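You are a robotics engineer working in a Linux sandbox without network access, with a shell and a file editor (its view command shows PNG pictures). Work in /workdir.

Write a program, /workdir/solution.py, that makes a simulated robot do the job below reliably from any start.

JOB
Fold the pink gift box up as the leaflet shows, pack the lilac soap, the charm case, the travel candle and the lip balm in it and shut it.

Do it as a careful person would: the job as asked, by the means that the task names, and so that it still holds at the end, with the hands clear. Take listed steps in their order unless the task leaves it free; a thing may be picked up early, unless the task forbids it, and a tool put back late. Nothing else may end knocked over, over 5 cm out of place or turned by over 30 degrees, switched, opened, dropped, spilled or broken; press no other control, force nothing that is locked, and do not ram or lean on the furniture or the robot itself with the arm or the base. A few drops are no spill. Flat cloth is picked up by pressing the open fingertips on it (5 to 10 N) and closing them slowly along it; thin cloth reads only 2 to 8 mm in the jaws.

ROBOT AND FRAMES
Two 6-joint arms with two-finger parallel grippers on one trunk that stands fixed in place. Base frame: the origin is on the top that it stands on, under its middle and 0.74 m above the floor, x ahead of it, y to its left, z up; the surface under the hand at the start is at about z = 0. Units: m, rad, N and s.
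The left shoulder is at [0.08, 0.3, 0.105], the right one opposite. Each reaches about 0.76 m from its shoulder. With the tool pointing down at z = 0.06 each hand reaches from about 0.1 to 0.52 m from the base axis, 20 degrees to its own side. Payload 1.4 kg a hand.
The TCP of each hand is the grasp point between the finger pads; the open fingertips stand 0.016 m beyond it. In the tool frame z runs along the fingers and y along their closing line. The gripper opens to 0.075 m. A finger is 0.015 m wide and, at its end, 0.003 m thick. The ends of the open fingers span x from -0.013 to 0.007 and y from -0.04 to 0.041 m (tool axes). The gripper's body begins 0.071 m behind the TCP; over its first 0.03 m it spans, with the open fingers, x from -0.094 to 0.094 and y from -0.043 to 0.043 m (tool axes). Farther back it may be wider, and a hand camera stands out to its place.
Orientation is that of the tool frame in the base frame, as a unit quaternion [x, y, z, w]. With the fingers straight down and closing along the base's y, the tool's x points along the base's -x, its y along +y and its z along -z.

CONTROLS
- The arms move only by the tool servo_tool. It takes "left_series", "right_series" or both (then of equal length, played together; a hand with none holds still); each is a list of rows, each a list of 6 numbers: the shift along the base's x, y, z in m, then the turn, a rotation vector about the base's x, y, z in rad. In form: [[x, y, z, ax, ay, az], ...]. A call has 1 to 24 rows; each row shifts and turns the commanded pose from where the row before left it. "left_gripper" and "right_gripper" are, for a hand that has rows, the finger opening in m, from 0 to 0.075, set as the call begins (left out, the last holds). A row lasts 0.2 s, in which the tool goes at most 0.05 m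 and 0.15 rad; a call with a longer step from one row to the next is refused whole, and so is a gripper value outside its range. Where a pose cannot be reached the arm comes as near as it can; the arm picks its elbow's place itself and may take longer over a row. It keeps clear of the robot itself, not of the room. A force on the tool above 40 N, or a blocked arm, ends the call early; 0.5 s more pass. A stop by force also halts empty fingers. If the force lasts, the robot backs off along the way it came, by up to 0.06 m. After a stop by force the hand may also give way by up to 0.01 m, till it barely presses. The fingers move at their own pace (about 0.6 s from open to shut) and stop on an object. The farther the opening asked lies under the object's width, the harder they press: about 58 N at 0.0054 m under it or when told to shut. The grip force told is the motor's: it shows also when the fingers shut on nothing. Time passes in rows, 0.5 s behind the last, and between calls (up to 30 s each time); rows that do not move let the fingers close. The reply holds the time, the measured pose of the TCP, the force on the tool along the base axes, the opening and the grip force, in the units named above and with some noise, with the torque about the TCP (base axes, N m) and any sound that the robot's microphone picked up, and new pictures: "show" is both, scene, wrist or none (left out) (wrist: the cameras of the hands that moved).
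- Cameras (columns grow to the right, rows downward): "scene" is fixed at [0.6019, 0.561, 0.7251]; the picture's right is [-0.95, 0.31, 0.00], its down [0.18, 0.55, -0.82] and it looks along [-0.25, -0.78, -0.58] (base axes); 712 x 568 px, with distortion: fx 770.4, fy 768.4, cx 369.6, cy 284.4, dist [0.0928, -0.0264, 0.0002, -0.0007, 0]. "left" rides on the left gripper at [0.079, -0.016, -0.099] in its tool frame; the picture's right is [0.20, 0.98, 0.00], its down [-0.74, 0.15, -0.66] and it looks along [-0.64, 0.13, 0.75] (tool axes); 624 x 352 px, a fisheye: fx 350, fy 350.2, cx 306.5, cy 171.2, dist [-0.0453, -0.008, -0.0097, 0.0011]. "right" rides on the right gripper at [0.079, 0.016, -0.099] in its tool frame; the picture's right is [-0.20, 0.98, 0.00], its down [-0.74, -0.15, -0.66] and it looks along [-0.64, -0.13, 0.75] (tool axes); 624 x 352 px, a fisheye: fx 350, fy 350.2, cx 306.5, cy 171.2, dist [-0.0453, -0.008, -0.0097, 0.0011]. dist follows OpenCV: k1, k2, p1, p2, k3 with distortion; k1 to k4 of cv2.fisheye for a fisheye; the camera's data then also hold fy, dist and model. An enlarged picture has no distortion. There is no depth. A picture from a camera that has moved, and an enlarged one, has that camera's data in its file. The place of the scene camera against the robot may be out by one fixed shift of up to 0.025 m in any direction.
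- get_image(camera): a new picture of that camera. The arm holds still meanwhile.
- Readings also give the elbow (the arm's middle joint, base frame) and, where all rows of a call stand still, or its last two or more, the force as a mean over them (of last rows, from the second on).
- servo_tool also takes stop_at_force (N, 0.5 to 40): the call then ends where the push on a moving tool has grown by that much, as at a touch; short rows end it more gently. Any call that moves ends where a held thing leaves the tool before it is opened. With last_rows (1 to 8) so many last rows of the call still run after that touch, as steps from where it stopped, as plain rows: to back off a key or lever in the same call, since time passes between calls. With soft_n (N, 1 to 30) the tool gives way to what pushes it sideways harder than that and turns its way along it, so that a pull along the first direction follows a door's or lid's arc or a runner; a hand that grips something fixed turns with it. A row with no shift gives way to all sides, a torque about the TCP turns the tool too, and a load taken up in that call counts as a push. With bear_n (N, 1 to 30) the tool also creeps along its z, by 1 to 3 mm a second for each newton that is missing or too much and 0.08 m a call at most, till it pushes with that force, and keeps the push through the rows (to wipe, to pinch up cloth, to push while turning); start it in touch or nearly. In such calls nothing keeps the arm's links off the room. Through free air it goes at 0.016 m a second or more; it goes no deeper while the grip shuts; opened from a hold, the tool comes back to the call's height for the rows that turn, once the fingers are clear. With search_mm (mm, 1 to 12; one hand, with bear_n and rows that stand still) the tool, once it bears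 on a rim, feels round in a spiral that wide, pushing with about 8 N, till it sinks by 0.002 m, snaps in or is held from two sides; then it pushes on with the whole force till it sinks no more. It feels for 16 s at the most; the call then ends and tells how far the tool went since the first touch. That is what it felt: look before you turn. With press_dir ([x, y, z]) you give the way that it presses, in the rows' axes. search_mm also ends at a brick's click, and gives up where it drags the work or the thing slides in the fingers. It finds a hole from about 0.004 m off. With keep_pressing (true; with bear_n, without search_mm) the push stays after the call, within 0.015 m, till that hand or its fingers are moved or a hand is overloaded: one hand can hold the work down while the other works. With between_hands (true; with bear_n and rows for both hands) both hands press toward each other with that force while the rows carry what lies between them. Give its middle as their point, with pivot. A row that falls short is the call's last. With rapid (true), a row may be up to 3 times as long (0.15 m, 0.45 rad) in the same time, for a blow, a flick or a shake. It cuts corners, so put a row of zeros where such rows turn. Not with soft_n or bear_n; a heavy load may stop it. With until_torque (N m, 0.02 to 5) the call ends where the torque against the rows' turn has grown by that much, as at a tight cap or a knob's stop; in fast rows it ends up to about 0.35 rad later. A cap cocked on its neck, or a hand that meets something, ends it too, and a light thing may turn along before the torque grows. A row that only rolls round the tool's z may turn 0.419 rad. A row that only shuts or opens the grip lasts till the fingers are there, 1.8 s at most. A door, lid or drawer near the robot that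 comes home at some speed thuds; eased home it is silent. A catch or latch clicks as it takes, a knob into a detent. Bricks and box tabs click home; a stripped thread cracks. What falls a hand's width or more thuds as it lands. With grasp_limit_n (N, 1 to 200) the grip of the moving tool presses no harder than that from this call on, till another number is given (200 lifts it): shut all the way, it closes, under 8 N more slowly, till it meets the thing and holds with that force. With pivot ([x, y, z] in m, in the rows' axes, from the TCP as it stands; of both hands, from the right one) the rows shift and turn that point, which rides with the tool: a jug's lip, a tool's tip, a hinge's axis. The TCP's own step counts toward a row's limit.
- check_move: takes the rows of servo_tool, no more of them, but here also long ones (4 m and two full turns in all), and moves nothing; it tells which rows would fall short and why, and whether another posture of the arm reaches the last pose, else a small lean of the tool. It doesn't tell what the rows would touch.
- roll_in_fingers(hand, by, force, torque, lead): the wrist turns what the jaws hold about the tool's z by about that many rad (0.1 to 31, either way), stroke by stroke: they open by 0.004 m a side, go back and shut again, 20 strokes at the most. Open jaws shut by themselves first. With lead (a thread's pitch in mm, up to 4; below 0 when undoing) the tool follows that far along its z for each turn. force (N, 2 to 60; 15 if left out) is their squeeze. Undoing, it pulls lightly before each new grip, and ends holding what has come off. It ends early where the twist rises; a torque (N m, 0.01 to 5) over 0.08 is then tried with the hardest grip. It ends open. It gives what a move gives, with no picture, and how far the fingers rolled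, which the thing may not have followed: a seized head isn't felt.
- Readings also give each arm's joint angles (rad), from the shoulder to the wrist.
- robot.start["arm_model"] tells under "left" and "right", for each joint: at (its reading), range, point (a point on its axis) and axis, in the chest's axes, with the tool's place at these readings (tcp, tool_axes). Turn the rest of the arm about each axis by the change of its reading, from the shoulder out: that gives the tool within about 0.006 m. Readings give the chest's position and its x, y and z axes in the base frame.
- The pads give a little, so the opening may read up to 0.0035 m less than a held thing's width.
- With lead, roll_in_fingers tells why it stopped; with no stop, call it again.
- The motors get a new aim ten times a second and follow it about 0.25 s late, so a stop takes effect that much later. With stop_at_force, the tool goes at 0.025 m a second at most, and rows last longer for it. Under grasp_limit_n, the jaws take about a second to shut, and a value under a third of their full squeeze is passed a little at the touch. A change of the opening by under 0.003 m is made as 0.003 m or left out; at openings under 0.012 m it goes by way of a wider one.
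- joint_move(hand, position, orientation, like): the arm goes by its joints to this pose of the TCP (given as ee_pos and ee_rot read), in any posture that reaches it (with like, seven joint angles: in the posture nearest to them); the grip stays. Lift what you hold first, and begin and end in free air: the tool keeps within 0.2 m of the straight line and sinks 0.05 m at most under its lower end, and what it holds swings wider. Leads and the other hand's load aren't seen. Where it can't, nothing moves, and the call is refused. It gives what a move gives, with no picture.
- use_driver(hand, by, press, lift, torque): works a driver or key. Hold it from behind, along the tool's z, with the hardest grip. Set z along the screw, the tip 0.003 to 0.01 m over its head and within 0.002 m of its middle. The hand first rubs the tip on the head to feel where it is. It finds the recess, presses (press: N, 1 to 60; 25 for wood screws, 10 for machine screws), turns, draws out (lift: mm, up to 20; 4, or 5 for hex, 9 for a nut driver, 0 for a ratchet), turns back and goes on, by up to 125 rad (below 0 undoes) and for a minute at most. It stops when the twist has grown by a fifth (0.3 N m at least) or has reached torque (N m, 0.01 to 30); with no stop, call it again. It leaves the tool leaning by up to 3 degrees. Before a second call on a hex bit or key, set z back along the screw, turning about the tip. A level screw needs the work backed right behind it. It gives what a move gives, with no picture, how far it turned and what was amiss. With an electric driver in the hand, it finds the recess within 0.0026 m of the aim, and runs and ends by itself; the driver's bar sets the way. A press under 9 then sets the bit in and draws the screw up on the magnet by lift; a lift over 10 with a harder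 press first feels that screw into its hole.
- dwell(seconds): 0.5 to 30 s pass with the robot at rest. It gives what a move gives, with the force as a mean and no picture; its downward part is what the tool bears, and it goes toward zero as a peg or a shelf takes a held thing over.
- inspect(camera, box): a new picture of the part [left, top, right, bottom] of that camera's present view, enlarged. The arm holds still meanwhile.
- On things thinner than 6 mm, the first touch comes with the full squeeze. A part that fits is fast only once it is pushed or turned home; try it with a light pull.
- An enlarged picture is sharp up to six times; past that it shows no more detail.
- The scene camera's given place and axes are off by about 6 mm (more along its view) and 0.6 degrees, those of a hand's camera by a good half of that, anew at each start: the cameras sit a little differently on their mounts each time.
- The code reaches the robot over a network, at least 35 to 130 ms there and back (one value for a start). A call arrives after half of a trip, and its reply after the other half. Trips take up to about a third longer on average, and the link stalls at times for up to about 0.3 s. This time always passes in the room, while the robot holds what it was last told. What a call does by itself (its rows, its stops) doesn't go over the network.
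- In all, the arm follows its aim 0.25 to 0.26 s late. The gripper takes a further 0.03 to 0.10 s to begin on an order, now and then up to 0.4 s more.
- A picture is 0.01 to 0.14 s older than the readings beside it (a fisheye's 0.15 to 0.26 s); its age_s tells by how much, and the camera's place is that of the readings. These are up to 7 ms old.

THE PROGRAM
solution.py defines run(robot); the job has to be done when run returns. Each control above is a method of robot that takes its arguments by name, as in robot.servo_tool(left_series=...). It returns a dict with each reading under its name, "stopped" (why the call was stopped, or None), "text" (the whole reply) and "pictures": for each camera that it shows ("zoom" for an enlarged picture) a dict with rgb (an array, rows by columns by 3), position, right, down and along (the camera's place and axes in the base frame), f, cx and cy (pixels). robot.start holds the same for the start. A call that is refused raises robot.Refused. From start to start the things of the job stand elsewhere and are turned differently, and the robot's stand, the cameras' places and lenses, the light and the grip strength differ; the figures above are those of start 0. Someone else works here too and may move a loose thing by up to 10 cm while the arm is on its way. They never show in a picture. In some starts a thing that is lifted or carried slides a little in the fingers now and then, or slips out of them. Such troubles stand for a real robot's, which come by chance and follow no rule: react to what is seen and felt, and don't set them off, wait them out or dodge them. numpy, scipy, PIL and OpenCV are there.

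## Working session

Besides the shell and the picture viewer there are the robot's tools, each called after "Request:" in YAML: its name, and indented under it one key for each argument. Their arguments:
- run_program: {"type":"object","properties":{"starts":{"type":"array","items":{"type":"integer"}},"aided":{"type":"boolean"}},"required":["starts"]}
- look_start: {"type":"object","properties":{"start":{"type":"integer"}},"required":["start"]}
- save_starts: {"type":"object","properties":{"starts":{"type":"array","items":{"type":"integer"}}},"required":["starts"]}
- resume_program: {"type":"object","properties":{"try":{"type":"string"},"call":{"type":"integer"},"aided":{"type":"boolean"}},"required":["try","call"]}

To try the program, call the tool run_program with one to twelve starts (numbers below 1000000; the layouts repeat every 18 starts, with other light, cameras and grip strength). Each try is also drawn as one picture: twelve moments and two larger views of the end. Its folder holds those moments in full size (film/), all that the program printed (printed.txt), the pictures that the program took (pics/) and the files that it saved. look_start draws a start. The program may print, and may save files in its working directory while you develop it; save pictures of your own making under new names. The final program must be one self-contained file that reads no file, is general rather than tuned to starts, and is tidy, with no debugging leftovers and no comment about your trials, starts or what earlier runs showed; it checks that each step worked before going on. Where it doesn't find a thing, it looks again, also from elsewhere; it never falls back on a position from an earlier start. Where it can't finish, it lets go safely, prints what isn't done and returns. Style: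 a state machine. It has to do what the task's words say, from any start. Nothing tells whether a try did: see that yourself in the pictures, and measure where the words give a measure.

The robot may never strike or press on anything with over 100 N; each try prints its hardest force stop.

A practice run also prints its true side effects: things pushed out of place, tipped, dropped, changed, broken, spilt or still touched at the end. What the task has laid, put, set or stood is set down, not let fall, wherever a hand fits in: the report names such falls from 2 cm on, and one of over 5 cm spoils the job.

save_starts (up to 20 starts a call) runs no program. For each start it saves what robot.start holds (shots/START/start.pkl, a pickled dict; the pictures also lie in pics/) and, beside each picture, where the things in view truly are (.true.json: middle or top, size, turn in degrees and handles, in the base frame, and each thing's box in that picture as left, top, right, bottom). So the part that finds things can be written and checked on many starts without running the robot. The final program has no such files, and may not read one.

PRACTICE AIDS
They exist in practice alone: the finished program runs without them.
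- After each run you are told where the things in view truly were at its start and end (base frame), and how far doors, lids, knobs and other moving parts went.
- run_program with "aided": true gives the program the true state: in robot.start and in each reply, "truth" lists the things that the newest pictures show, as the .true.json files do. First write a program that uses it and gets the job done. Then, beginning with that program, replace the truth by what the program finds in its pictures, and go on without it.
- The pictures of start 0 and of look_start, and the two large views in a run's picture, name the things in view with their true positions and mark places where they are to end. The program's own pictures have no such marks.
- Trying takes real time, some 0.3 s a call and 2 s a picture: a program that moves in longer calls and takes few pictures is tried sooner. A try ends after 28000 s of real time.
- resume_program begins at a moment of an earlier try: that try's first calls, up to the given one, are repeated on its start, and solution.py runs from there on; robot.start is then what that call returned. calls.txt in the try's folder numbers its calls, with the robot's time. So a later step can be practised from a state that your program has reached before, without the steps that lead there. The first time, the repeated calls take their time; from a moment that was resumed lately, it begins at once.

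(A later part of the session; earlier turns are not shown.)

```bash
cd /workdir && sed -n 295,330p src/h_job.py; cat src/f_arms.py src/gg_gifts.py
```

```text
            aim = self.straddle(vec(0.0682, 0.045, height), 28, 0.037 / 2, vec(-5, 0, -load))
            self.arms.play({"left": [aim]}, pace=0.012, may_slip=True)
        return "pinch_front"

    def pinch_front(self):
        """The left jaws squeeze the inner wall down against the front wall."""
        def pinch(width, height, load, squeeze=FULL_SQUEEZE):
            aim = self.straddle(vec(0.0682, 0.045, height), -2, max(width, 0.01) / 2,
                                vec(-2, 0, -load))
            self.arms.play({"left": [aim]}, {"left": width}, 0.012, 1, True, squeeze)

        if apply(self.arms.tool("left"), vec(0, -self.arms.width("left") / 2, TIP))[2] > 0.05:
            raise Trouble("an ear is in the inner wall's way")
        pinch(0.029, 0.012, 3)
        pinch(0.029, 0.004, 10)
        # Prising the side outward makes its ear lift the wall's top, and the tabs off the base.
        self.hold_side(86, 0.5)
        for width in (0.018, 0):
            pinch(width, 0.005, 4)
        if not 0.006 < self.arms.width("left") < 0.012:
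            raise Trouble("the inner wall does not come down")
        self.hold_side(89, 0)
        pinch(0, 0.008, 0, squeeze=3)
        return "lock_front"

    def hold_side(self, angle, torque):
        tool = on(self.box.folded({"side-": angle}), self.grips["right"])
        self.arms.play({"right": [self.arms.solve("right", tool, -12 * Z,
                                                  torque * self.box.place[:3, 0])]}, may_slip=True)

    def lock_front(self):
        """While the left hand pinches the wall, the right presses on it until the tabs click."""
        spot = fingertip(vec(0.0545, -0.072, 0.045), tool_axes(vec(0.25, 0.25, -1), about(Z, 160) @ X))
        if "right" in self.grips:
            self.release("right", 0.024)
            self.rise("right", height=0.025)
# ---------------------------------------------------------------- arm motion

HAND_HULL = np.array([(0, -0.04, TIP), (0, 0.04, TIP), (-0.095, -0.05, -0.055),
                      (-0.095, 0.05, -0.055), (0.01, -0.06, -0.06), (0.01, 0.06, -0.06),
                      (0.1, 0, -0.08)])
FULL_SQUEEZE = 200


class Arms:
    """Moves the arms along paths of joint readings, made from true poses."""

    def __init__(self, robot, tracker, fences):
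        self.robot, self.tracker, self.fences = robot, tracker, fences
        self.reply = robot.dwell(seconds=0.5)
        self.aim = {hand: self.joints(hand) for hand in HANDS}
        self.squeeze = dict.fromkeys(HANDS, FULL_SQUEEZE)
        self.clicks = 0

    def joints(self, hand):
        axes = Rotation.from_quat(self.reply[hand + "_ee_rot"]).as_matrix()
        return inverse(hand, pose(self.reply[hand + "_ee_pos"], axes))

    def tool(self, hand):
        return self.tracker.tool(hand, self.joints(hand))

    def width(self, hand):
        return self.reply[hand + "_grip_width"]

    def ease(self, hand, *tools):
        """How freely the arm takes the worst of these poses; below 0, it cannot."""
        postures = [self.tracker.joints(hand, tool) for tool in tools]
        least = min(slack(q) for q in postures)
        return least if least < 0 else min(least, *(8 * room(hand, q, self.fences) for q in postures))

    def nearest(self, hand, tool):
        """Joint aims for a pose; where the wrist is at its end, the tool leans to get there."""
        ideal = self.tracker.joints(hand, tool)
        q = bounded(ideal)
        for _ in range(2 * np.any(q[3:] != ideal[3:])):
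            spins = forward(hand, q)[1][:, :3]
            slope = spins[:3] + np.cross(spins[3:].T, tool[:3, 3]).T
            miss = (tool - self.tracker.tool(hand, q))[:3, 3]
            q[:3] += np.linalg.solve(slope.T @ slope + 0.003 * np.eye(3), slope.T @ miss)
        return bounded(q)

    def passing(self, hand, tool):
        """Joint aims for a pose on the way, moved aside if the mast or the own arm is too near."""
        def spare(tool):
            return room(hand, self.nearest(hand, tool), self.fences[:1])

        for _ in range(5):
            if spare(tool) < 0.025:
                tool = max((pose(0.012 * way) @ tool for way in (ORIGIN, X, Y, -Y, Z)), key=spare)
        return self.nearest(hand, tool)

    def solve(self, hand, tool, force=ORIGIN, torque=ORIGIN):
        """Joint aims for a pose, set beyond it so that the soft joints push with a force."""
        if slack(self.tracker.joints(hand, tool)) < -0.12:
            raise Trouble(f"the {hand} hand cannot reach its goal")
        q = self.nearest(hand, tool)
        wrench = np.r_[force, np.cross(apply(tool, TIP * Z), force) + torque]
        return q + wrench @ forward(hand, q)[1] / JOINT_STIFFNESS

    def play(self, paths, grips=None, pace=0.03, rest=0, may_slip=False, squeeze=FULL_SQUEEZE):
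        """Runs paths of joint aims, the hands in step, at `pace` metres a row at most.

        With `may_slip`, the move goes on to its end when card leaves the jaws.
        """
        rows = {hand: [] for hand in paths}
        for i in range(max(len(path) for path in paths.values())):
            legs = {hand: (self.aim[hand], bounded(path[min(i, len(path) - 1)]))
                    for hand, path in paths.items()}
            amount = max(self.rows_needed(hand, *leg, pace) for hand, leg in legs.items())
            for hand, (start, end) in legs.items():
                rows[hand] += self.steps(hand, start, end, amount).tolist()
                self.aim[hand] = end
        orders = {hand + "_gripper": float(width) for hand, width in (grips or {}).items()}
        if any(self.squeeze[hand] != squeeze for hand in grips or ()):
            orders["grasp_limit_n"] = squeeze
            self.squeeze.update(dict.fromkeys(paths, squeeze))
        rows = {hand + "_series": part + [[0.0] * 6] * rest for hand, part in rows.items()}
        for i in range(0, max(len(part) for part in rows.values()), 24):
            self.reply = self.robot.servo_tool(
                **{key: part[i:i + 24] for key, part in rows.items()}, **orders)
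            self.clicks += (self.reply.get("heard") or "").count("click")
            orders = {}
            if self.reply["stopped"] or "out of reach" in self.reply["text"]:
                ends = {hand: [q] for hand, q in self.aim.items()}
                self.aim = {hand: self.joints(hand) for hand in HANDS}
                reason = self.reply["stopped"] or "an arm fell short of its path"
                if may_slip and "left the tool" in reason:
                    return self.play(ends, grips, pace, rest, may_slip, squeeze)
                raise Trouble(reason)

    @staticmethod
    def steps(hand, start, end, amount):
        tools = [forward(hand, start + share * (end - start))[0] for share in (0, *shares(amount))]
        return np.array([difference(a, b) for a, b in zip(tools, tools[1:])])

    def rows_needed(self, hand, start, end, pace):
        steps = self.steps(hand, start, end, np.abs(end - start).sum() / 0.15)
        return len(steps) * max(norm(steps[:, :3], axis=1).max() / pace,
                                norm(steps[:, 3:], axis=1).max() / 0.147)

    def line(self, hand, tool):
        """Joint aims along the straight way from where the tool is to a pose."""
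        start = self.tool(hand)
        step = difference(start, tool)
        return [self.solve(hand, blend(start, tool, share))
                for share in shares(max(norm(step[:3]) / 0.055, norm(step[3:]) / 0.28))]

    def move(self, hand, tool, grip=None, pace=0.02, rest=0):
        self.play({hand: self.line(hand, tool)}, None if grip is None else {hand: grip}, pace, rest)

    def grip(self, grips):
        self.play({hand: [self.aim[hand]] for hand in grips}, grips, may_slip=True)

    def settle(self, goals):
        """Makes up for the joints' friction, so that the tools come to rest at their goals."""
        for _ in range(2):
            if all(norm(difference(self.tool(hand), tool)[:3]) < 0.002
                   for hand, tool in goals.items()):
                return
            self.play({hand: [self.aim[hand] + np.clip(self.solve(hand, tool) - self.joints(hand),
                                                       -0.03, 0.03)]
                       for hand, tool in goals.items()})

    def lower(self, hand, tool):
        """Lowers the tool over a pose until it rests on something; gives its height over it."""
        start, lag = (self.tool(hand) - tool)[2, 3], 0
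        for goal in (0.65 * start, 0.2 * start, -0.009):
            self.play({hand: [self.solve(hand, pose(goal * Z) @ tool) + lag]}, pace=0.015)
            height = (self.tool(hand) - tool)[2, 3]
            lag = np.clip(self.aim[hand] - self.joints(hand), -0.01, 0.01)
            if height > goal + 0.012:
                break
        self.play({hand: [self.joints(hand)]})
        return height

    def route(self, hand, end, height):
        """Joint aims up, across and down to a posture, the hand keeping above a height."""
        start, path = self.joints(hand), []
        for share in (0, *shares(np.abs(end - start).max() / 0.42)):
            tool = self.tracker.tool(hand, start + share * (end - start))
            lack = max(0.0, height - apply(tool, HAND_HULL)[:, 2].min())
            if 0 < share < 1:
                path.append(self.passing(hand, pose(lack * Z) @ tool))
            elif lack:
                path.append(self.nearest(hand, pose(lack * Z) @ tool))
        return path + [end]

    def travel(self, goals, grips=None, height=0.08, rest=0):
        self.play({hand: self.route(hand, self.solve(hand, tool), height)
                   for hand, tool in goals.items()}, grips, 0.048, rest)


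# ---------------------------------------------------------------- handling the gifts

SEARCH = [HIGH_UP, vec(-0.3, -0.3, 1.9, 1.45, -0.6, -1.8), vec(-0.3, 0.1, 1.3, 1.5, -0.7, -1.57)]
GRIP_HEIGHT = 0.007
HEADROOM = 0.022
BOX_LEAN = (0, 12, 26, 40)
ANY_LEAN = (-25, -12, *BOX_LEAN)


def grasp(place, lean):
    """The tool pose that grips a gift standing at a place."""
    return place @ fingertip(vec(-0.0001 * lean, 0, GRIP_HEIGHT), tool_axes(-Z, X, lean))


def above(tool):
    return pose(0.055 * Z) @ tool


def viewpoint(place, lean):
    """The tool pose over a place from which the hand's camera sees all of a gift there."""
    return pose((0.015 + 0.001 * lean) * place[:3, 0]) @ above(grasp(place, lean))


def turned(place, period):
    """The places that look the same when a thing's outline repeats every `period` degrees."""
    return [place @ pose(ORIGIN, about(Z, a)) for a in range(0, 360, max(period, 30))]


class Packer(Bench):
    """Finding the gifts and carrying them."""

    def __init__(self, robot, site):
        super().__init__(robot, site)
        self.gifts, self.spots, self.load = {}, [], None
        self.attempt, self.misses = [], []

    def scan(self, posture):
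        """Pictures from high up, the arms swinging outward for as long as the table goes on."""
        views = []
        for hand in self.site.hands:
            self.pose_arms(self.site.rising[-1])
            for swing, y in self.site.swings:
                beyond = bare_table([view for view in views if view.name == hand])
                if y and not beyond[:, HANDS[hand] * CELLS[0, :, 1] > y].any():
                    break
                self.pose_arms({hand: mirrored(hand, posture, swing)})
                views += self.glance(hand, span=0.05)
        self.pose_arms(self.site.rising[-1])
        return views

    def seek(self, names):
        """Looks for these gifts from one posture after another until they are found."""
        for posture in SEARCH:
            missing = [name for name in names if name not in self.gifts]
            if missing:
                self.note_gifts(self.scan(posture) + [self.picture("scene")], missing)
        for name in names:
            if name not in self.gifts:
                raise Trouble(f"the {name} is not to be seen")

    def note_gifts(self, views, names, in_box=False):
        """Takes the most trustworthy sighting of each gift; one on another gift is its label."""
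        for view in views:
            self.tracker.correct(view)
        for name in names:
            others = [place[:3, 3] for other, place in self.gifts.items() if other != name]
            found = [(misfit + 0.12 * norm(place[:2, 3] - view.eye[:2]), place) for view in views
                     for misfit, place in GIFTS[name].sightings(view, CARD * in_box, in_box)
                     if all(norm(place[:3, 3] - other) > 0.025 for other in others)
                     and (not in_box or self.by_box(place))]
            if found:
                self.gifts[name] = min(found, key=lambda f: f[0])[1]

    def by_box(self, place):
        return norm(place[:3, 3] - self.box.centre) < 0.1

    def easiest(self, hand, places, lean, limits=repeat(1)):
        """The ease of the easiest grasp at these places, each with its limit, and its place."""
        def ease(place, limit):
            tool = grasp(place, lean)
            return (min(limit, self.arms.ease(hand, tool, above(tool), viewpoint(place, lean)))
                    * 0.4 ** sum(near(tool, miss, 0.02, 10) for miss in self.misses))

        return max(((ease(place, limit), place) for place, limit in zip(places, limits)),
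                   key=lambda option: option[0])

    def finger_room(self, name, place):
        """How far other things are from the two sides by which a gift is gripped."""
        half = GIFTS[name].width / 2
        sides = apply(place, np.array([(x, y, 0) for x in (-0.012, 0) for y in (-half, half)]))
        things = self.obstacles(name)
        return norm((things[things[:, 2] > 0.012] - sides[:, None])[..., :2], axis=2).min(initial=1)

    def plan(self, name, targets, leans):
        """The easiest way to take a gift to one of the targets: ease, hand, lean, from, to."""
        sources, plans = turned(self.gifts[name], GIFTS[name].period), []
        limits = [0.02 + 5 * self.finger_room(name, place) for place in sources]
        for hand in self.site.hands:
            for lean in leans:
                first, source = self.easiest(hand, sources, lean, limits)
                second, target = self.easiest(hand, targets, lean)
                merit = min(first, second, 0.25 - 0.001 * abs(lean - 12)) + 0.01 * first
                plans.append((merit, hand, lean, source, target))
        return max(plans, key=lambda plan: plan[0])

    @staticmethod
    def sight(view, name, place, tolerance):
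        """Where a picture shows a gift that ought to be near a place, or None."""
        sightings = GIFTS[name].sightings(view, place[2, 3], crowded=True)
        found = [seen for _, seen in sorted(sightings, key=lambda sighting: sighting[0])
                 if norm(seen[:3, 3] - place[:3, 3]) < tolerance]
        if not found:
            return None
        spin = bearing(found[0][:, 0]) - bearing(place[:, 0])
        period = GIFTS[name].period
        return found[0] @ pose(ORIGIN, about(Z, -period * round(spin / period)))

    def hover(self, name, targets, leans):
        """Brings a hand over a gift, looking again until the gift is right under it."""
        for _ in range(4):
            merit, hand, lean, source, target = self.plan(name, targets, leans)
            if merit < 0:
                raise Trouble(f"the {name} is out of reach")
            self.attempt = [grasp(source, lean)]
            self.make_way(hand)
            self.arms.travel({hand: viewpoint(source, lean)}, {hand: OPEN}, self.clearance(), 1)
            view = self.picture(hand)
            seen = self.sight(view, name, source, 0.13)
            if seen is None:
                break
            self.gifts[name] = seen
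            if near(seen, source, 0.022, 15):
                return view, lean, seen, target
        del self.gifts[name]
        raise Trouble(f"the {name} is not where it was seen")

    def pick(self, view, name, lean, source):
        """Feels for the ground beside a gift, which tells how far off it was seen, and grips it."""
        hand, gift, tool = view.name, GIFTS[name], grasp(source, lean)
        play = np.clip(self.finger_room(name, source) - 0.002, 0.01, 0.024)
        self.arms.move(hand, pose(0.045 * Z) @ tool, gift.width + play)
        level = self.arms.lower(hand, pose(-GRIP_HEIGHT * Z) @ tool)
        if level > gift.height - 0.003:
            raise Trouble(f"the fingers do not get down beside the {name}")
        if self.by_box(source):
            # The hand may rest on a wall instead.
            source = pose(max(0.0, level - 0.004) * Z) @ source
        else:
            ray = apply(source, 0.7 * gift.height * Z) - view.eye
            error = level - 0.001 - 0.006 * abs(np.sin(rad(lean)))
            source = pose((*error * ray[:2] / ray[2], level)) @ source
        self.arms.move(hand, grasp(source, lean))
        self.arms.settle({hand: grasp(source, lean)})
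        self.arms.grip({hand: 0})
        self.load = name, hand, lean, source
        del self.gifts[name]
        self.check_load()

    def carry(self, name, targets, leans):
        """Picks a gift up, sets it down at one of the targets, and sees that it is there."""
        view, lean, source, target = self.hover(name, targets, leans)
        hand = view.name
        self.pick(view, name, lean, source)
        self.ferry(target)
        self.check_load()
        if self.arms.lower(hand, grasp(target, lean)) > HEADROOM:
            raise Trouble(f"something lies where the {name} is to go")
        self.unload()
        self.arms.move(hand, viewpoint(target, lean), OPEN, rest=2)
        seen = self.sight(self.picture(hand), name, target, 0.03)
        if seen is None:
            raise Trouble(f"the {name} is not where it was put")
        self.gifts[name] = seen

    def check_load(self):
        name, hand, *_ = self.load
        if abs(self.arms.width(hand) - GIFTS[name].width) > 0.007:
            raise Trouble(f"the {name} is not held square")

    def obstacles(self, name):
        """Points on the edges of the box and on the tops of all other gifts."""
        rings = [apply(place, GIFTS[other].rings[0])
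                 for other, place in self.gifts.items() if other != name]
        return np.vstack([self.box.rim()[0]] + [part for ring in rings
                                                for part in np.linspace(ring, np.roll(ring, 1, 0), 6)])

    def ferry(self, target):
        """Takes the load to over a target: level, over the table, and low where nothing stands."""
        name, hand, lean, source = self.load
        first, last = self.arms.joints(hand), self.arms.solve(hand, grasp(target, lean))
        path, obstacles = [], self.obstacles(name)
        for share in (0, *shares(1.1 * self.arms.rows_needed(hand, first, last, 0.03))):
            tool = self.tracker.tool(hand, first + share * (last - first))
            place = tool @ invert(grasp(np.eye(4), lean))
            outward, spot = self.site.outward, place[:3, 3] * (1, 1, 0)
            limit = max(self.site.edge - 0.04, blend(source, target, share)[:3, 3] @ outward)
            place = pose(spot - max(0.0, spot @ outward - limit) * outward,
                         about(Z, bearing(place[:, 1]) - 90))
            gaps = obstacles - np.vstack([apply(place, GIFTS[name].rings[1]),
                                          apply(grasp(place, lean), HAND_HULL)])[:, None]
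            lift = (HEADROOM + max(0.0, source[2, 3])
                    + gaps[norm(gaps[..., :2], axis=2) < 0.04, 2].max(initial=0.018))
            tool = pose(lift * Z) @ grasp(place, lean)
            path.append((self.arms.passing if 0 < share < 1 else self.arms.nearest)(hand, tool))
        self.arms.play({hand: path}, pace=0.045, rest=1)

    def unload(self):
        name, hand, *_ = self.load
        self.load = None
        self.arms.grip({hand: min(OPEN, max(self.arms.width(hand), GIFTS[name].width) + 0.01)})
        self.rise(hand, height=0.055)
```

```bash
cd /workdir && cat src/a_geom.py src/b_box.py; cat tmp/st.py tmp/q2.txt
```

```text
"""Folds the pink gift box, packs the four gifts into it and shuts it."""
from collections import Counter
from contextlib import suppress
from itertools import repeat

import cv2
import numpy as np
from scipy.spatial.transform import Rotation

# ---------------------------------------------------------------- geometry
# Poses are 4 x 4 matrices. Angles are in degrees, except for the arms' joints.

rad, deg, norm, invert = np.radians, np.degrees, np.linalg.norm, np.linalg.inv
X, Y, Z = np.eye(3)
ORIGIN = np.zeros(3)


class Trouble(Exception):
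    """A step did not go as intended."""


def vec(*values):
    return np.array(values, float)


def unit(v):
    return v / norm(v)


def wrap(angle):
    return (angle + 180.0) % 360.0 - 180.0


def bearing(v):
    return deg(np.arctan2(v[1], v[0]))


def turn(vector):
    return cv2.Rodrigues(np.asarray(vector, float))[0]


def about(axis, angle):
    return turn(axis * rad(angle))


def pose(position, axes=np.eye(3)):
    matrix = np.eye(4)
    matrix[:3, :3], matrix[:3, 3] = axes, position
    return matrix


def apply(matrix, points):
    return points @ matrix[:3, :3].T + matrix[:3, 3]


def motion(six, centre):
    """The pose change for a shift and a rotation vector about a centre."""
    axes = turn(six[3:])
    return pose(centre - axes @ centre + six[:3], axes)


def twists(axes, centre):
    """Shifts along three axes and turns about them at a centre, as columns about the origin."""
    return np.block([[axes, np.cross(centre, axes.T).T], [np.zeros((3, 3)), axes]])


def difference(a, b):
    """The shift and rotation vector that lead from pose a to pose b."""
    return np.r_[b[:3, 3] - a[:3, 3], Rotation.from_matrix(b[:3, :3] @ a[:3, :3].T).as_rotvec()]


def blend(a, b, share):
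    return motion(share * difference(a, b), a[:3, 3]) @ a


def shares(amount):
    """Even fractions up to 1, as many as the amount rounded up."""
    count = max(1, int(np.ceil(amount)))
    return np.arange(1, count + 1) / count


def tool_axes(along, camera_side, lean=0.0):
    """Fingers along one direction, the camera toward another, the hand leaning toward it."""
    z = unit(along)
    x = unit(camera_side - z * (z @ camera_side))
    return np.stack([x, np.cross(z, x), z], 1) @ about(Y, -lean)


# ---------------------------------------------------------------- arm model

HANDS = {"left": 1, "right": -1}
OTHER = {"left": "right", "right": "left"}
JOINT_LOW = vec(-2.58, -1.536, 0.035, -1.536, -1.536, -2.059)
JOINT_HIGH = vec(2.58, 2.059, 3.054, 1.536, 1.536, 2.059)
JOINT_STIFFNESS = vec(80, 80, 80, 10, 10, 10)
FLANGE = np.array([[0, 0, 1], [0, 1, 0], [-1, 0, 0.0]])
HAND_CAMERA = vec(0.079, 0, -0.099)
HAND_BALLS = np.array(
    [(-0.039, 0, -0.098, 0.072), (-0.052, 0, -0.164, 0.06), (0.071, 0, -0.114, 0.04)]
    + [(x, s * y, z, radius) for s in (1, -1) for x, y, z, radius in (
        (-0.076, 0.048, -0.06, 0.028), (0.002, 0.049, -0.051, 0.024), (0, 0.04, 0.016, 0.008))])
TIP = 0.016
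OPEN = 0.075


def shoulder(hand):
    return vec(0.06, 0.3 * HANDS[hand], 0.105)


def forward(hand, q):
    """The tool's pose for six joint angles, and the joints' twists about the origin."""
    links = [(Z, (0.02, 0, 0)), (Y, (0, 0, 0.264)), (Y, (0.245, 0, 0.06)),
             (Y, (0.074, 0, 0)), (Z, (0, 0, 0)), (X, (0.1663, 0, -0.044))]
    point, axes, joints = shoulder(hand), np.eye(3), []
    for (axis, link), angle in zip(links, q - vec(0, 0, np.pi / 2, 0, 0, 0)):
        joints.append((point, axes @ axis))
        axes = axes @ turn(axis * angle)
        point = point + axes @ link
    points, spins = (np.array(a) for a in zip(*joints))
    return pose(point, axes @ FLANGE), np.hstack([np.cross(points, spins), spins]).T


def inverse(hand, tool):
    """Joint angles for a tool pose; beyond the arm's length the elbow comes out straight."""
    wrist = apply(tool, vec(-0.044, 0, -0.1663)) - shoulder(hand)
    swing = np.arctan2(wrist[1], wrist[0])
    m = turn(-swing * Z) @ tool[:3, :3] @ FLANGE.T
    pitch = (np.arctan2(-m[2, 0], m[0, 0]) + 1.5) % (2 * np.pi) - 1.5
    r = np.hypot(wrist[0], wrist[1]) - 0.02 - 0.074 * np.cos(pitch)
    z = wrist[2] + 0.074 * np.sin(pitch)
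    upper, fore = 0.264, np.hypot(0.245, 0.06)
    bend = np.arccos(np.clip((r * r + z * z - upper**2 - fore**2) / (2 * upper * fore), -1, 1))
    lift = np.arctan2(r, z) - np.arctan2(fore * np.sin(bend), upper + fore * np.cos(bend))
    elbow = bend + np.arctan2(0.06, 0.245)
    return vec(swing, lift, elbow, pitch - lift - elbow + np.pi / 2,
               np.arcsin(np.clip(m[1, 0], -1, 1)), np.arctan2(-m[1, 2], m[1, 1]))


def bounded(q):
    return np.clip(q, JOINT_LOW + 0.02, JOINT_HIGH - 0.02)


def slack(q):
    """How far the joints are from their ends and from a straight elbow."""
    return min(np.min(q - JOINT_LOW), np.min(JOINT_HIGH - q), q[2] - 0.5)


def room(hand, q, fences):
    """How far the hand is from the mast, its own arm and the fences (normals and offsets)."""
    foot = shoulder(hand) * (1, 1, 0)
    top = shoulder(hand) + turn(q[0] * Z) @ (0.02 * X)
    elbow = top + turn(q[0] * Z) @ turn(q[1] * Y) @ (0.264 * Z)
    balls = apply(forward(hand, q)[0], HAND_BALLS[:, :3])
    posts = [(0.042 * X, vec(-0.167, 0, 0.45), 0.017), (ORIGIN, 0.006 * Z, 0.057),
             (foot - 0.063 * Y, foot + 0.063 * Y, 0.061), (top, elbow, 0.04)]
    gaps = [norm(np.linspace(start, end, 16)[:, None] - balls, axis=2) - radius
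            for start, end, radius in posts]
    gaps += [balls @ normal + offset for normal, offset in fences]
    return (np.vstack(gaps) - HAND_BALLS[:, 3]).min()


def fingertip(point, axes, offset=0.0):
    """The tool pose that has a fingertip, so far along the closing line, at a point."""
    return pose(point - axes @ vec(0, offset, TIP), axes)


# ---------------------------------------------------------------- box model
# Box frame: origin in the middle of the base, x toward the front wall, z up.
# "+" and "-" name the panels on its +y and -y side. Outlines are in mm, flat.

CARD = 0.003
TAG = {1: "+", -1: "-"}


class Panel:
    """A convex piece of card that hinges on its parent; `cuts` are its free edges."""

    def __init__(self, parent, hinge, outward, outline, cuts):
        self.parent = parent
        self.hinge = vec(*hinge, 0) / 1000
        self.outward = vec(*outward, 0)
        self.axis = np.cross(self.outward, Z)
        self.outline = np.array([(u, v, 0) for u, v in outline]) / 1000
        steps = np.roll(self.outline, -1, 0) - self.outline
        self.normals = np.cross(steps, Z) / norm(steps, axis=1)[:, None]
        self.normals *= np.sign(self.normals[0] @ (self.outline[0] - self.outline.mean(0)))
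        self.bounds = np.sum(self.outline * self.normals, 1)
        marks = [(i, share) for i, step in enumerate(steps)
                 for share in shares(norm(step) / 0.005)[:-1]]
        self.cut = [i in cuts for i, _ in marks]
        self.rim = np.array([(self.outline[i] + steps[i] * share
                              + self.normals[i] * (i not in cuts) * CARD / 2, self.normals[i])
                             for i, share in marks])


def across(near, far, near_half, far_half):
    return [(near, -near_half), (near, near_half), (far, far_half), (far, -far_half)]


def make_panels():
    panels = {
        "base": Panel(None, (0, 0), (1, 0), across(-66.6, 66.7, 91.5, 91.5), []),
        "front": Panel("base", (66.7, 0), (1, 0), across(66.7, 109.7, 92, 92), [1, 3]),
        "top": Panel("front", (109.7, 0), (1, 0), across(109.7, 116.4, 88, 88), []),
        "inner": Panel("top", (116.4, 0), (1, 0), across(116.4, 156.6, 88.4, 85.4), [1, 2, 3]),
        "back": Panel("base", (-66.6, 0), (-1, 0), across(-66.6, -109.3, 91, 91), [1, 3]),
        "lid": Panel("back", (-109.3, 0), (-1, 0), across(-109.3, -232.3, 87, 87), []),
        "tuck": Panel("lid", (-232.3, 0), (-1, 0), across(-232.3, -267, 82, 70), [1, 2, 3]),
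    }
    for s, tag in TAG.items():
        shapes = {
            "side": ("base", (0, 91.5), (0, 1),
                     [(-63.2, 91.5), (63.2, 91.5), (63.2, 134.7), (-63.2, 134.7)], [2]),
            "front ear": ("side" + tag, (63.2, 113.8), (1, 0),
                          [(63.2, 132.7), (63.2, 94.4), (117.8, 94.4), (117.8, 123), (98, 132.7)],
                          [1, 2, 3, 4]),
            "back ear": ("side" + tag, (-63.2, 113.8), (-1, 0),
                         [(-63.2, 132.7), (-63.2, 94), (-112, 94), (-112, 123), (-95, 132.7)],
                         [1, 2, 3, 4]),
            "wing": ("lid", (-171.4, 86.7), (0, 1),
                     [(-227, 87), (-115, 87), (-119, 96), (-129, 106), (-141, 115),
                      (-155, 121.2), (-213, 121.2)], [1, 2, 3, 4, 5, 6]),
        }
        for name, (parent, hinge, outward, outline, cuts) in shapes.items():
            panels[name + tag] = Panel(parent, (hinge[0], s * hinge[1]),
                                       (outward[0], s * outward[1]),
                                       [(u, s * v) for u, v in outline], cuts)
    return panels


def hangs_on(name, crease):
    return name is not None and (name == crease or hangs_on(PANELS[name].parent, crease))


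PANELS = make_panels()
CREASES = list(PANELS)[1:]
RIM_CUT = np.concatenate([panel.cut for panel in PANELS.values()])
RIM_HANGS = np.array([[hangs_on(name, crease) for crease in CREASES]
                      for name, panel in PANELS.items() for _ in panel.rim])


def lying(x, y, heading):
    return pose((x, y, CARD / 2), about(Z, heading))


class Box:
    """The pose of the box, the angle of each crease, and the frames of its panels."""

    def __init__(self, place, angles=()):
        self.place, self.centre, self.heading = place, place[:3, 3], bearing(place[:, 0])
        self.angles = {**dict.fromkeys(CREASES, 0.0), **dict(angles)}
        self.frames = {"base": place}
        for name in CREASES:
            panel = PANELS[name]
            fold = motion(np.r_[ORIGIN, panel.axis * rad(self.angles[name])], panel.hinge)
            self.frames[name] = self.frames[panel.parent] @ fold

    def folded(self, angles):
        return Box(self.place, {**self.angles, **angles})

    def placed(self, place):
        return Box(place, self.angles)

    def raised(self, height):
        return self.placed(pose(height * Z) @ self.place)

    def stages(self, goal):
        """Small steps from this state to another."""
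        change = {name: goal.angles[name] - self.angles[name] for name in CREASES}
        step = difference(self.place, goal.place)
        amount = max(norm(step[:3]) / 0.04, norm(step[3:]) / 0.14,
                     max(abs(a) for a in change.values()) / 8)
        return [Box(blend(self.place, goal.place, share),
                    {name: self.angles[name] + share * change[name] for name in CREASES})
                for share in shares(amount)]

    def hinge(self, name):
        """A point on a crease, and its direction."""
        frame, panel = self.frames[name], PANELS[name]
        return apply(frame, panel.hinge), frame[:3, :3] @ panel.axis

    def corners(self):
        return np.concatenate([apply(self.frames[n], p.outline) for n, p in PANELS.items()])

    def rim(self):
        """Points on all edges, with the outward direction and the panel's normal at each."""
        parts = []
        for name, frame in self.frames.items():
            points, outward = np.moveaxis(PANELS[name].rim @ frame[:3, :3].T, 1, 0)
            parts.append([points + frame[:3, 3], outward, np.zeros_like(points) + frame[:3, 2]])
        return np.concatenate(parts, 1)

    def covers(self, eye, points):
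        """Which of the points have card before or behind them as seen from the eye."""
        return self.hides(eye, eye + 5 * (points - eye))

    def hides(self, eye, points):
        """Which of the points lie behind some panel as seen from the eye."""
        hidden = np.zeros(len(points), bool)
        for name, frame in self.frames.items():
            panel, back = PANELS[name], invert(frame)
            start, ends = apply(back, eye), apply(back, points)
            crossing = ends[:, 2] * np.sign(start[2]) < -CARD / 4
            share = start[2] / np.where(crossing, start[2] - ends[:, 2], 1.0)
            hits = start + share[:, None] * (ends - start)
            hidden |= crossing & ((hits @ panel.normals.T - panel.bounds).max(1) < CARD / 2)
        return hidden


# station search: python3 tmp/st.py LAYOUT what
import os; os.environ['LIB']='1'; exec(open('/workdir/dry.py').read())
import time; G['say']=lambda *a:None
SL=[]; _s=Arms.solve
def solve(s,h,tool,*a):
    q=s.tracker.joints(h,tool); SL.append((slack(q),h[0]+str(int(np.argmin(np.minimum(q-JOINT_LOW,JOINT_HIGH-q)))+1 if slack(q)<q[2]-.5 else 0),sys._getframe(1).f_code.co_name)); return _s(s,h,tool,*a)
Arms.solve=solve
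F=Fake(); _b=Bench.look
def trial(states,place,shape,every=2,skip=('box foot','box mast'),look=False,**attrs):
    site=Corner() if CORNER else Site(); site.measure([]) if not hasattr(trial,'m') else None
    trial.m=getattr(trial,'m',(site.edge,site.fences)); site.edge,site.fences=trial.m; site.__dict__.update(attrs); box=Box(place,shape)
    F.T={h:forward(h,site.lookout(h,box))[0] for h in HANDS}; j=G['JOB']=Job(F,site); j.tracker.box=box; ROWS.clear(); SL.clear()
    if not look: j.look=lambda:None
    try:
        for s in states: getattr(j,s)() if isinstance(s,str) else s(j)
    except Trouble as e: return -0.3+len(SL)*.002+0.05*max(-1,SL[-1][0] if SL else -1),(str(e),SL[-1:],len(SL))
    W=judge(ROWS,every); m={}
    for where,w in W.items():
        for k,d in w.items():
            if k.endswith('slack'): continue
            if k in skip: d=0.03+d/4
            if 'travel' in where or 'pose_arms' in where: d+=0.015
            if d<m.get(k,(9,))[0]: m[k]=(d,where[0][:6]+'/'+where[-1])
    s=min(SL); m['slack '+s[1]]=(s[0]/5+0.005,s[2]); o=sorted((d,k,w) for k,(d,w) in m.items())
    return -0.008*np.log(sum(np.exp(-d/0.008) for d,_,_ in o)),' | '.join('%s %s %.0f'%(k,w,d*1e3) for d,k,w in o[:5])
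def opt(f,x0,sd,secs=60,tag=''):
    x=np.array(x0,float); sd=np.array(sd,float); best=f(*x); t=time.time(); g=np.random.default_rng(0); n=0
    while time.time()-t<secs:
        y=x+sd*g.normal(size=len(x))*g.choice([1,.5,.2]); r=f(*y); n+=1
        if r[0]>best[0]: x,best=y,r
    print(tag,n,x.round(3).tolist(),'%.0f'%(best[0]*1e3),best[1],flush=True); return x
S1={'side+':68,'side-':68}; S2={**S1,**{n:80 for n in EARS}}; S3={**S2,**LOCKED,'front':89.3}; S4={**S3,'back':17,'lid':1,'tuck':44}; S5={**S4,'wing+':67,'wing-':67}; S6={**S4,'wing+':89,'wing-':89}
exec(sys.stdin.read())
for a in (1,-1):
  for b in (1,-1):
    f=lambda x,y,h,l: trial(['fold_tuck'],lying(x,y,h),S3,tucking=lying(x,y,h),tuck_grips={"right": front_grip(a*Y), "left": edge_grip("tuck", 0.027, b*Y, 0, l)})
    opt(f,(.3,-.33,298,10),(.03,.03,10,15),35,'tuck %d %d'%(a,b))
f=lambda x,y,h,a,b: trial(['raise_lid','tuck_in','press_home'],lying(x,y,h),S6,closing=lying(x,y,h),slants=dict(left=a,right=b))
opt(f,(.31,-.195,117,0,55),(.03,.03,10,0,10),90,'close')
```

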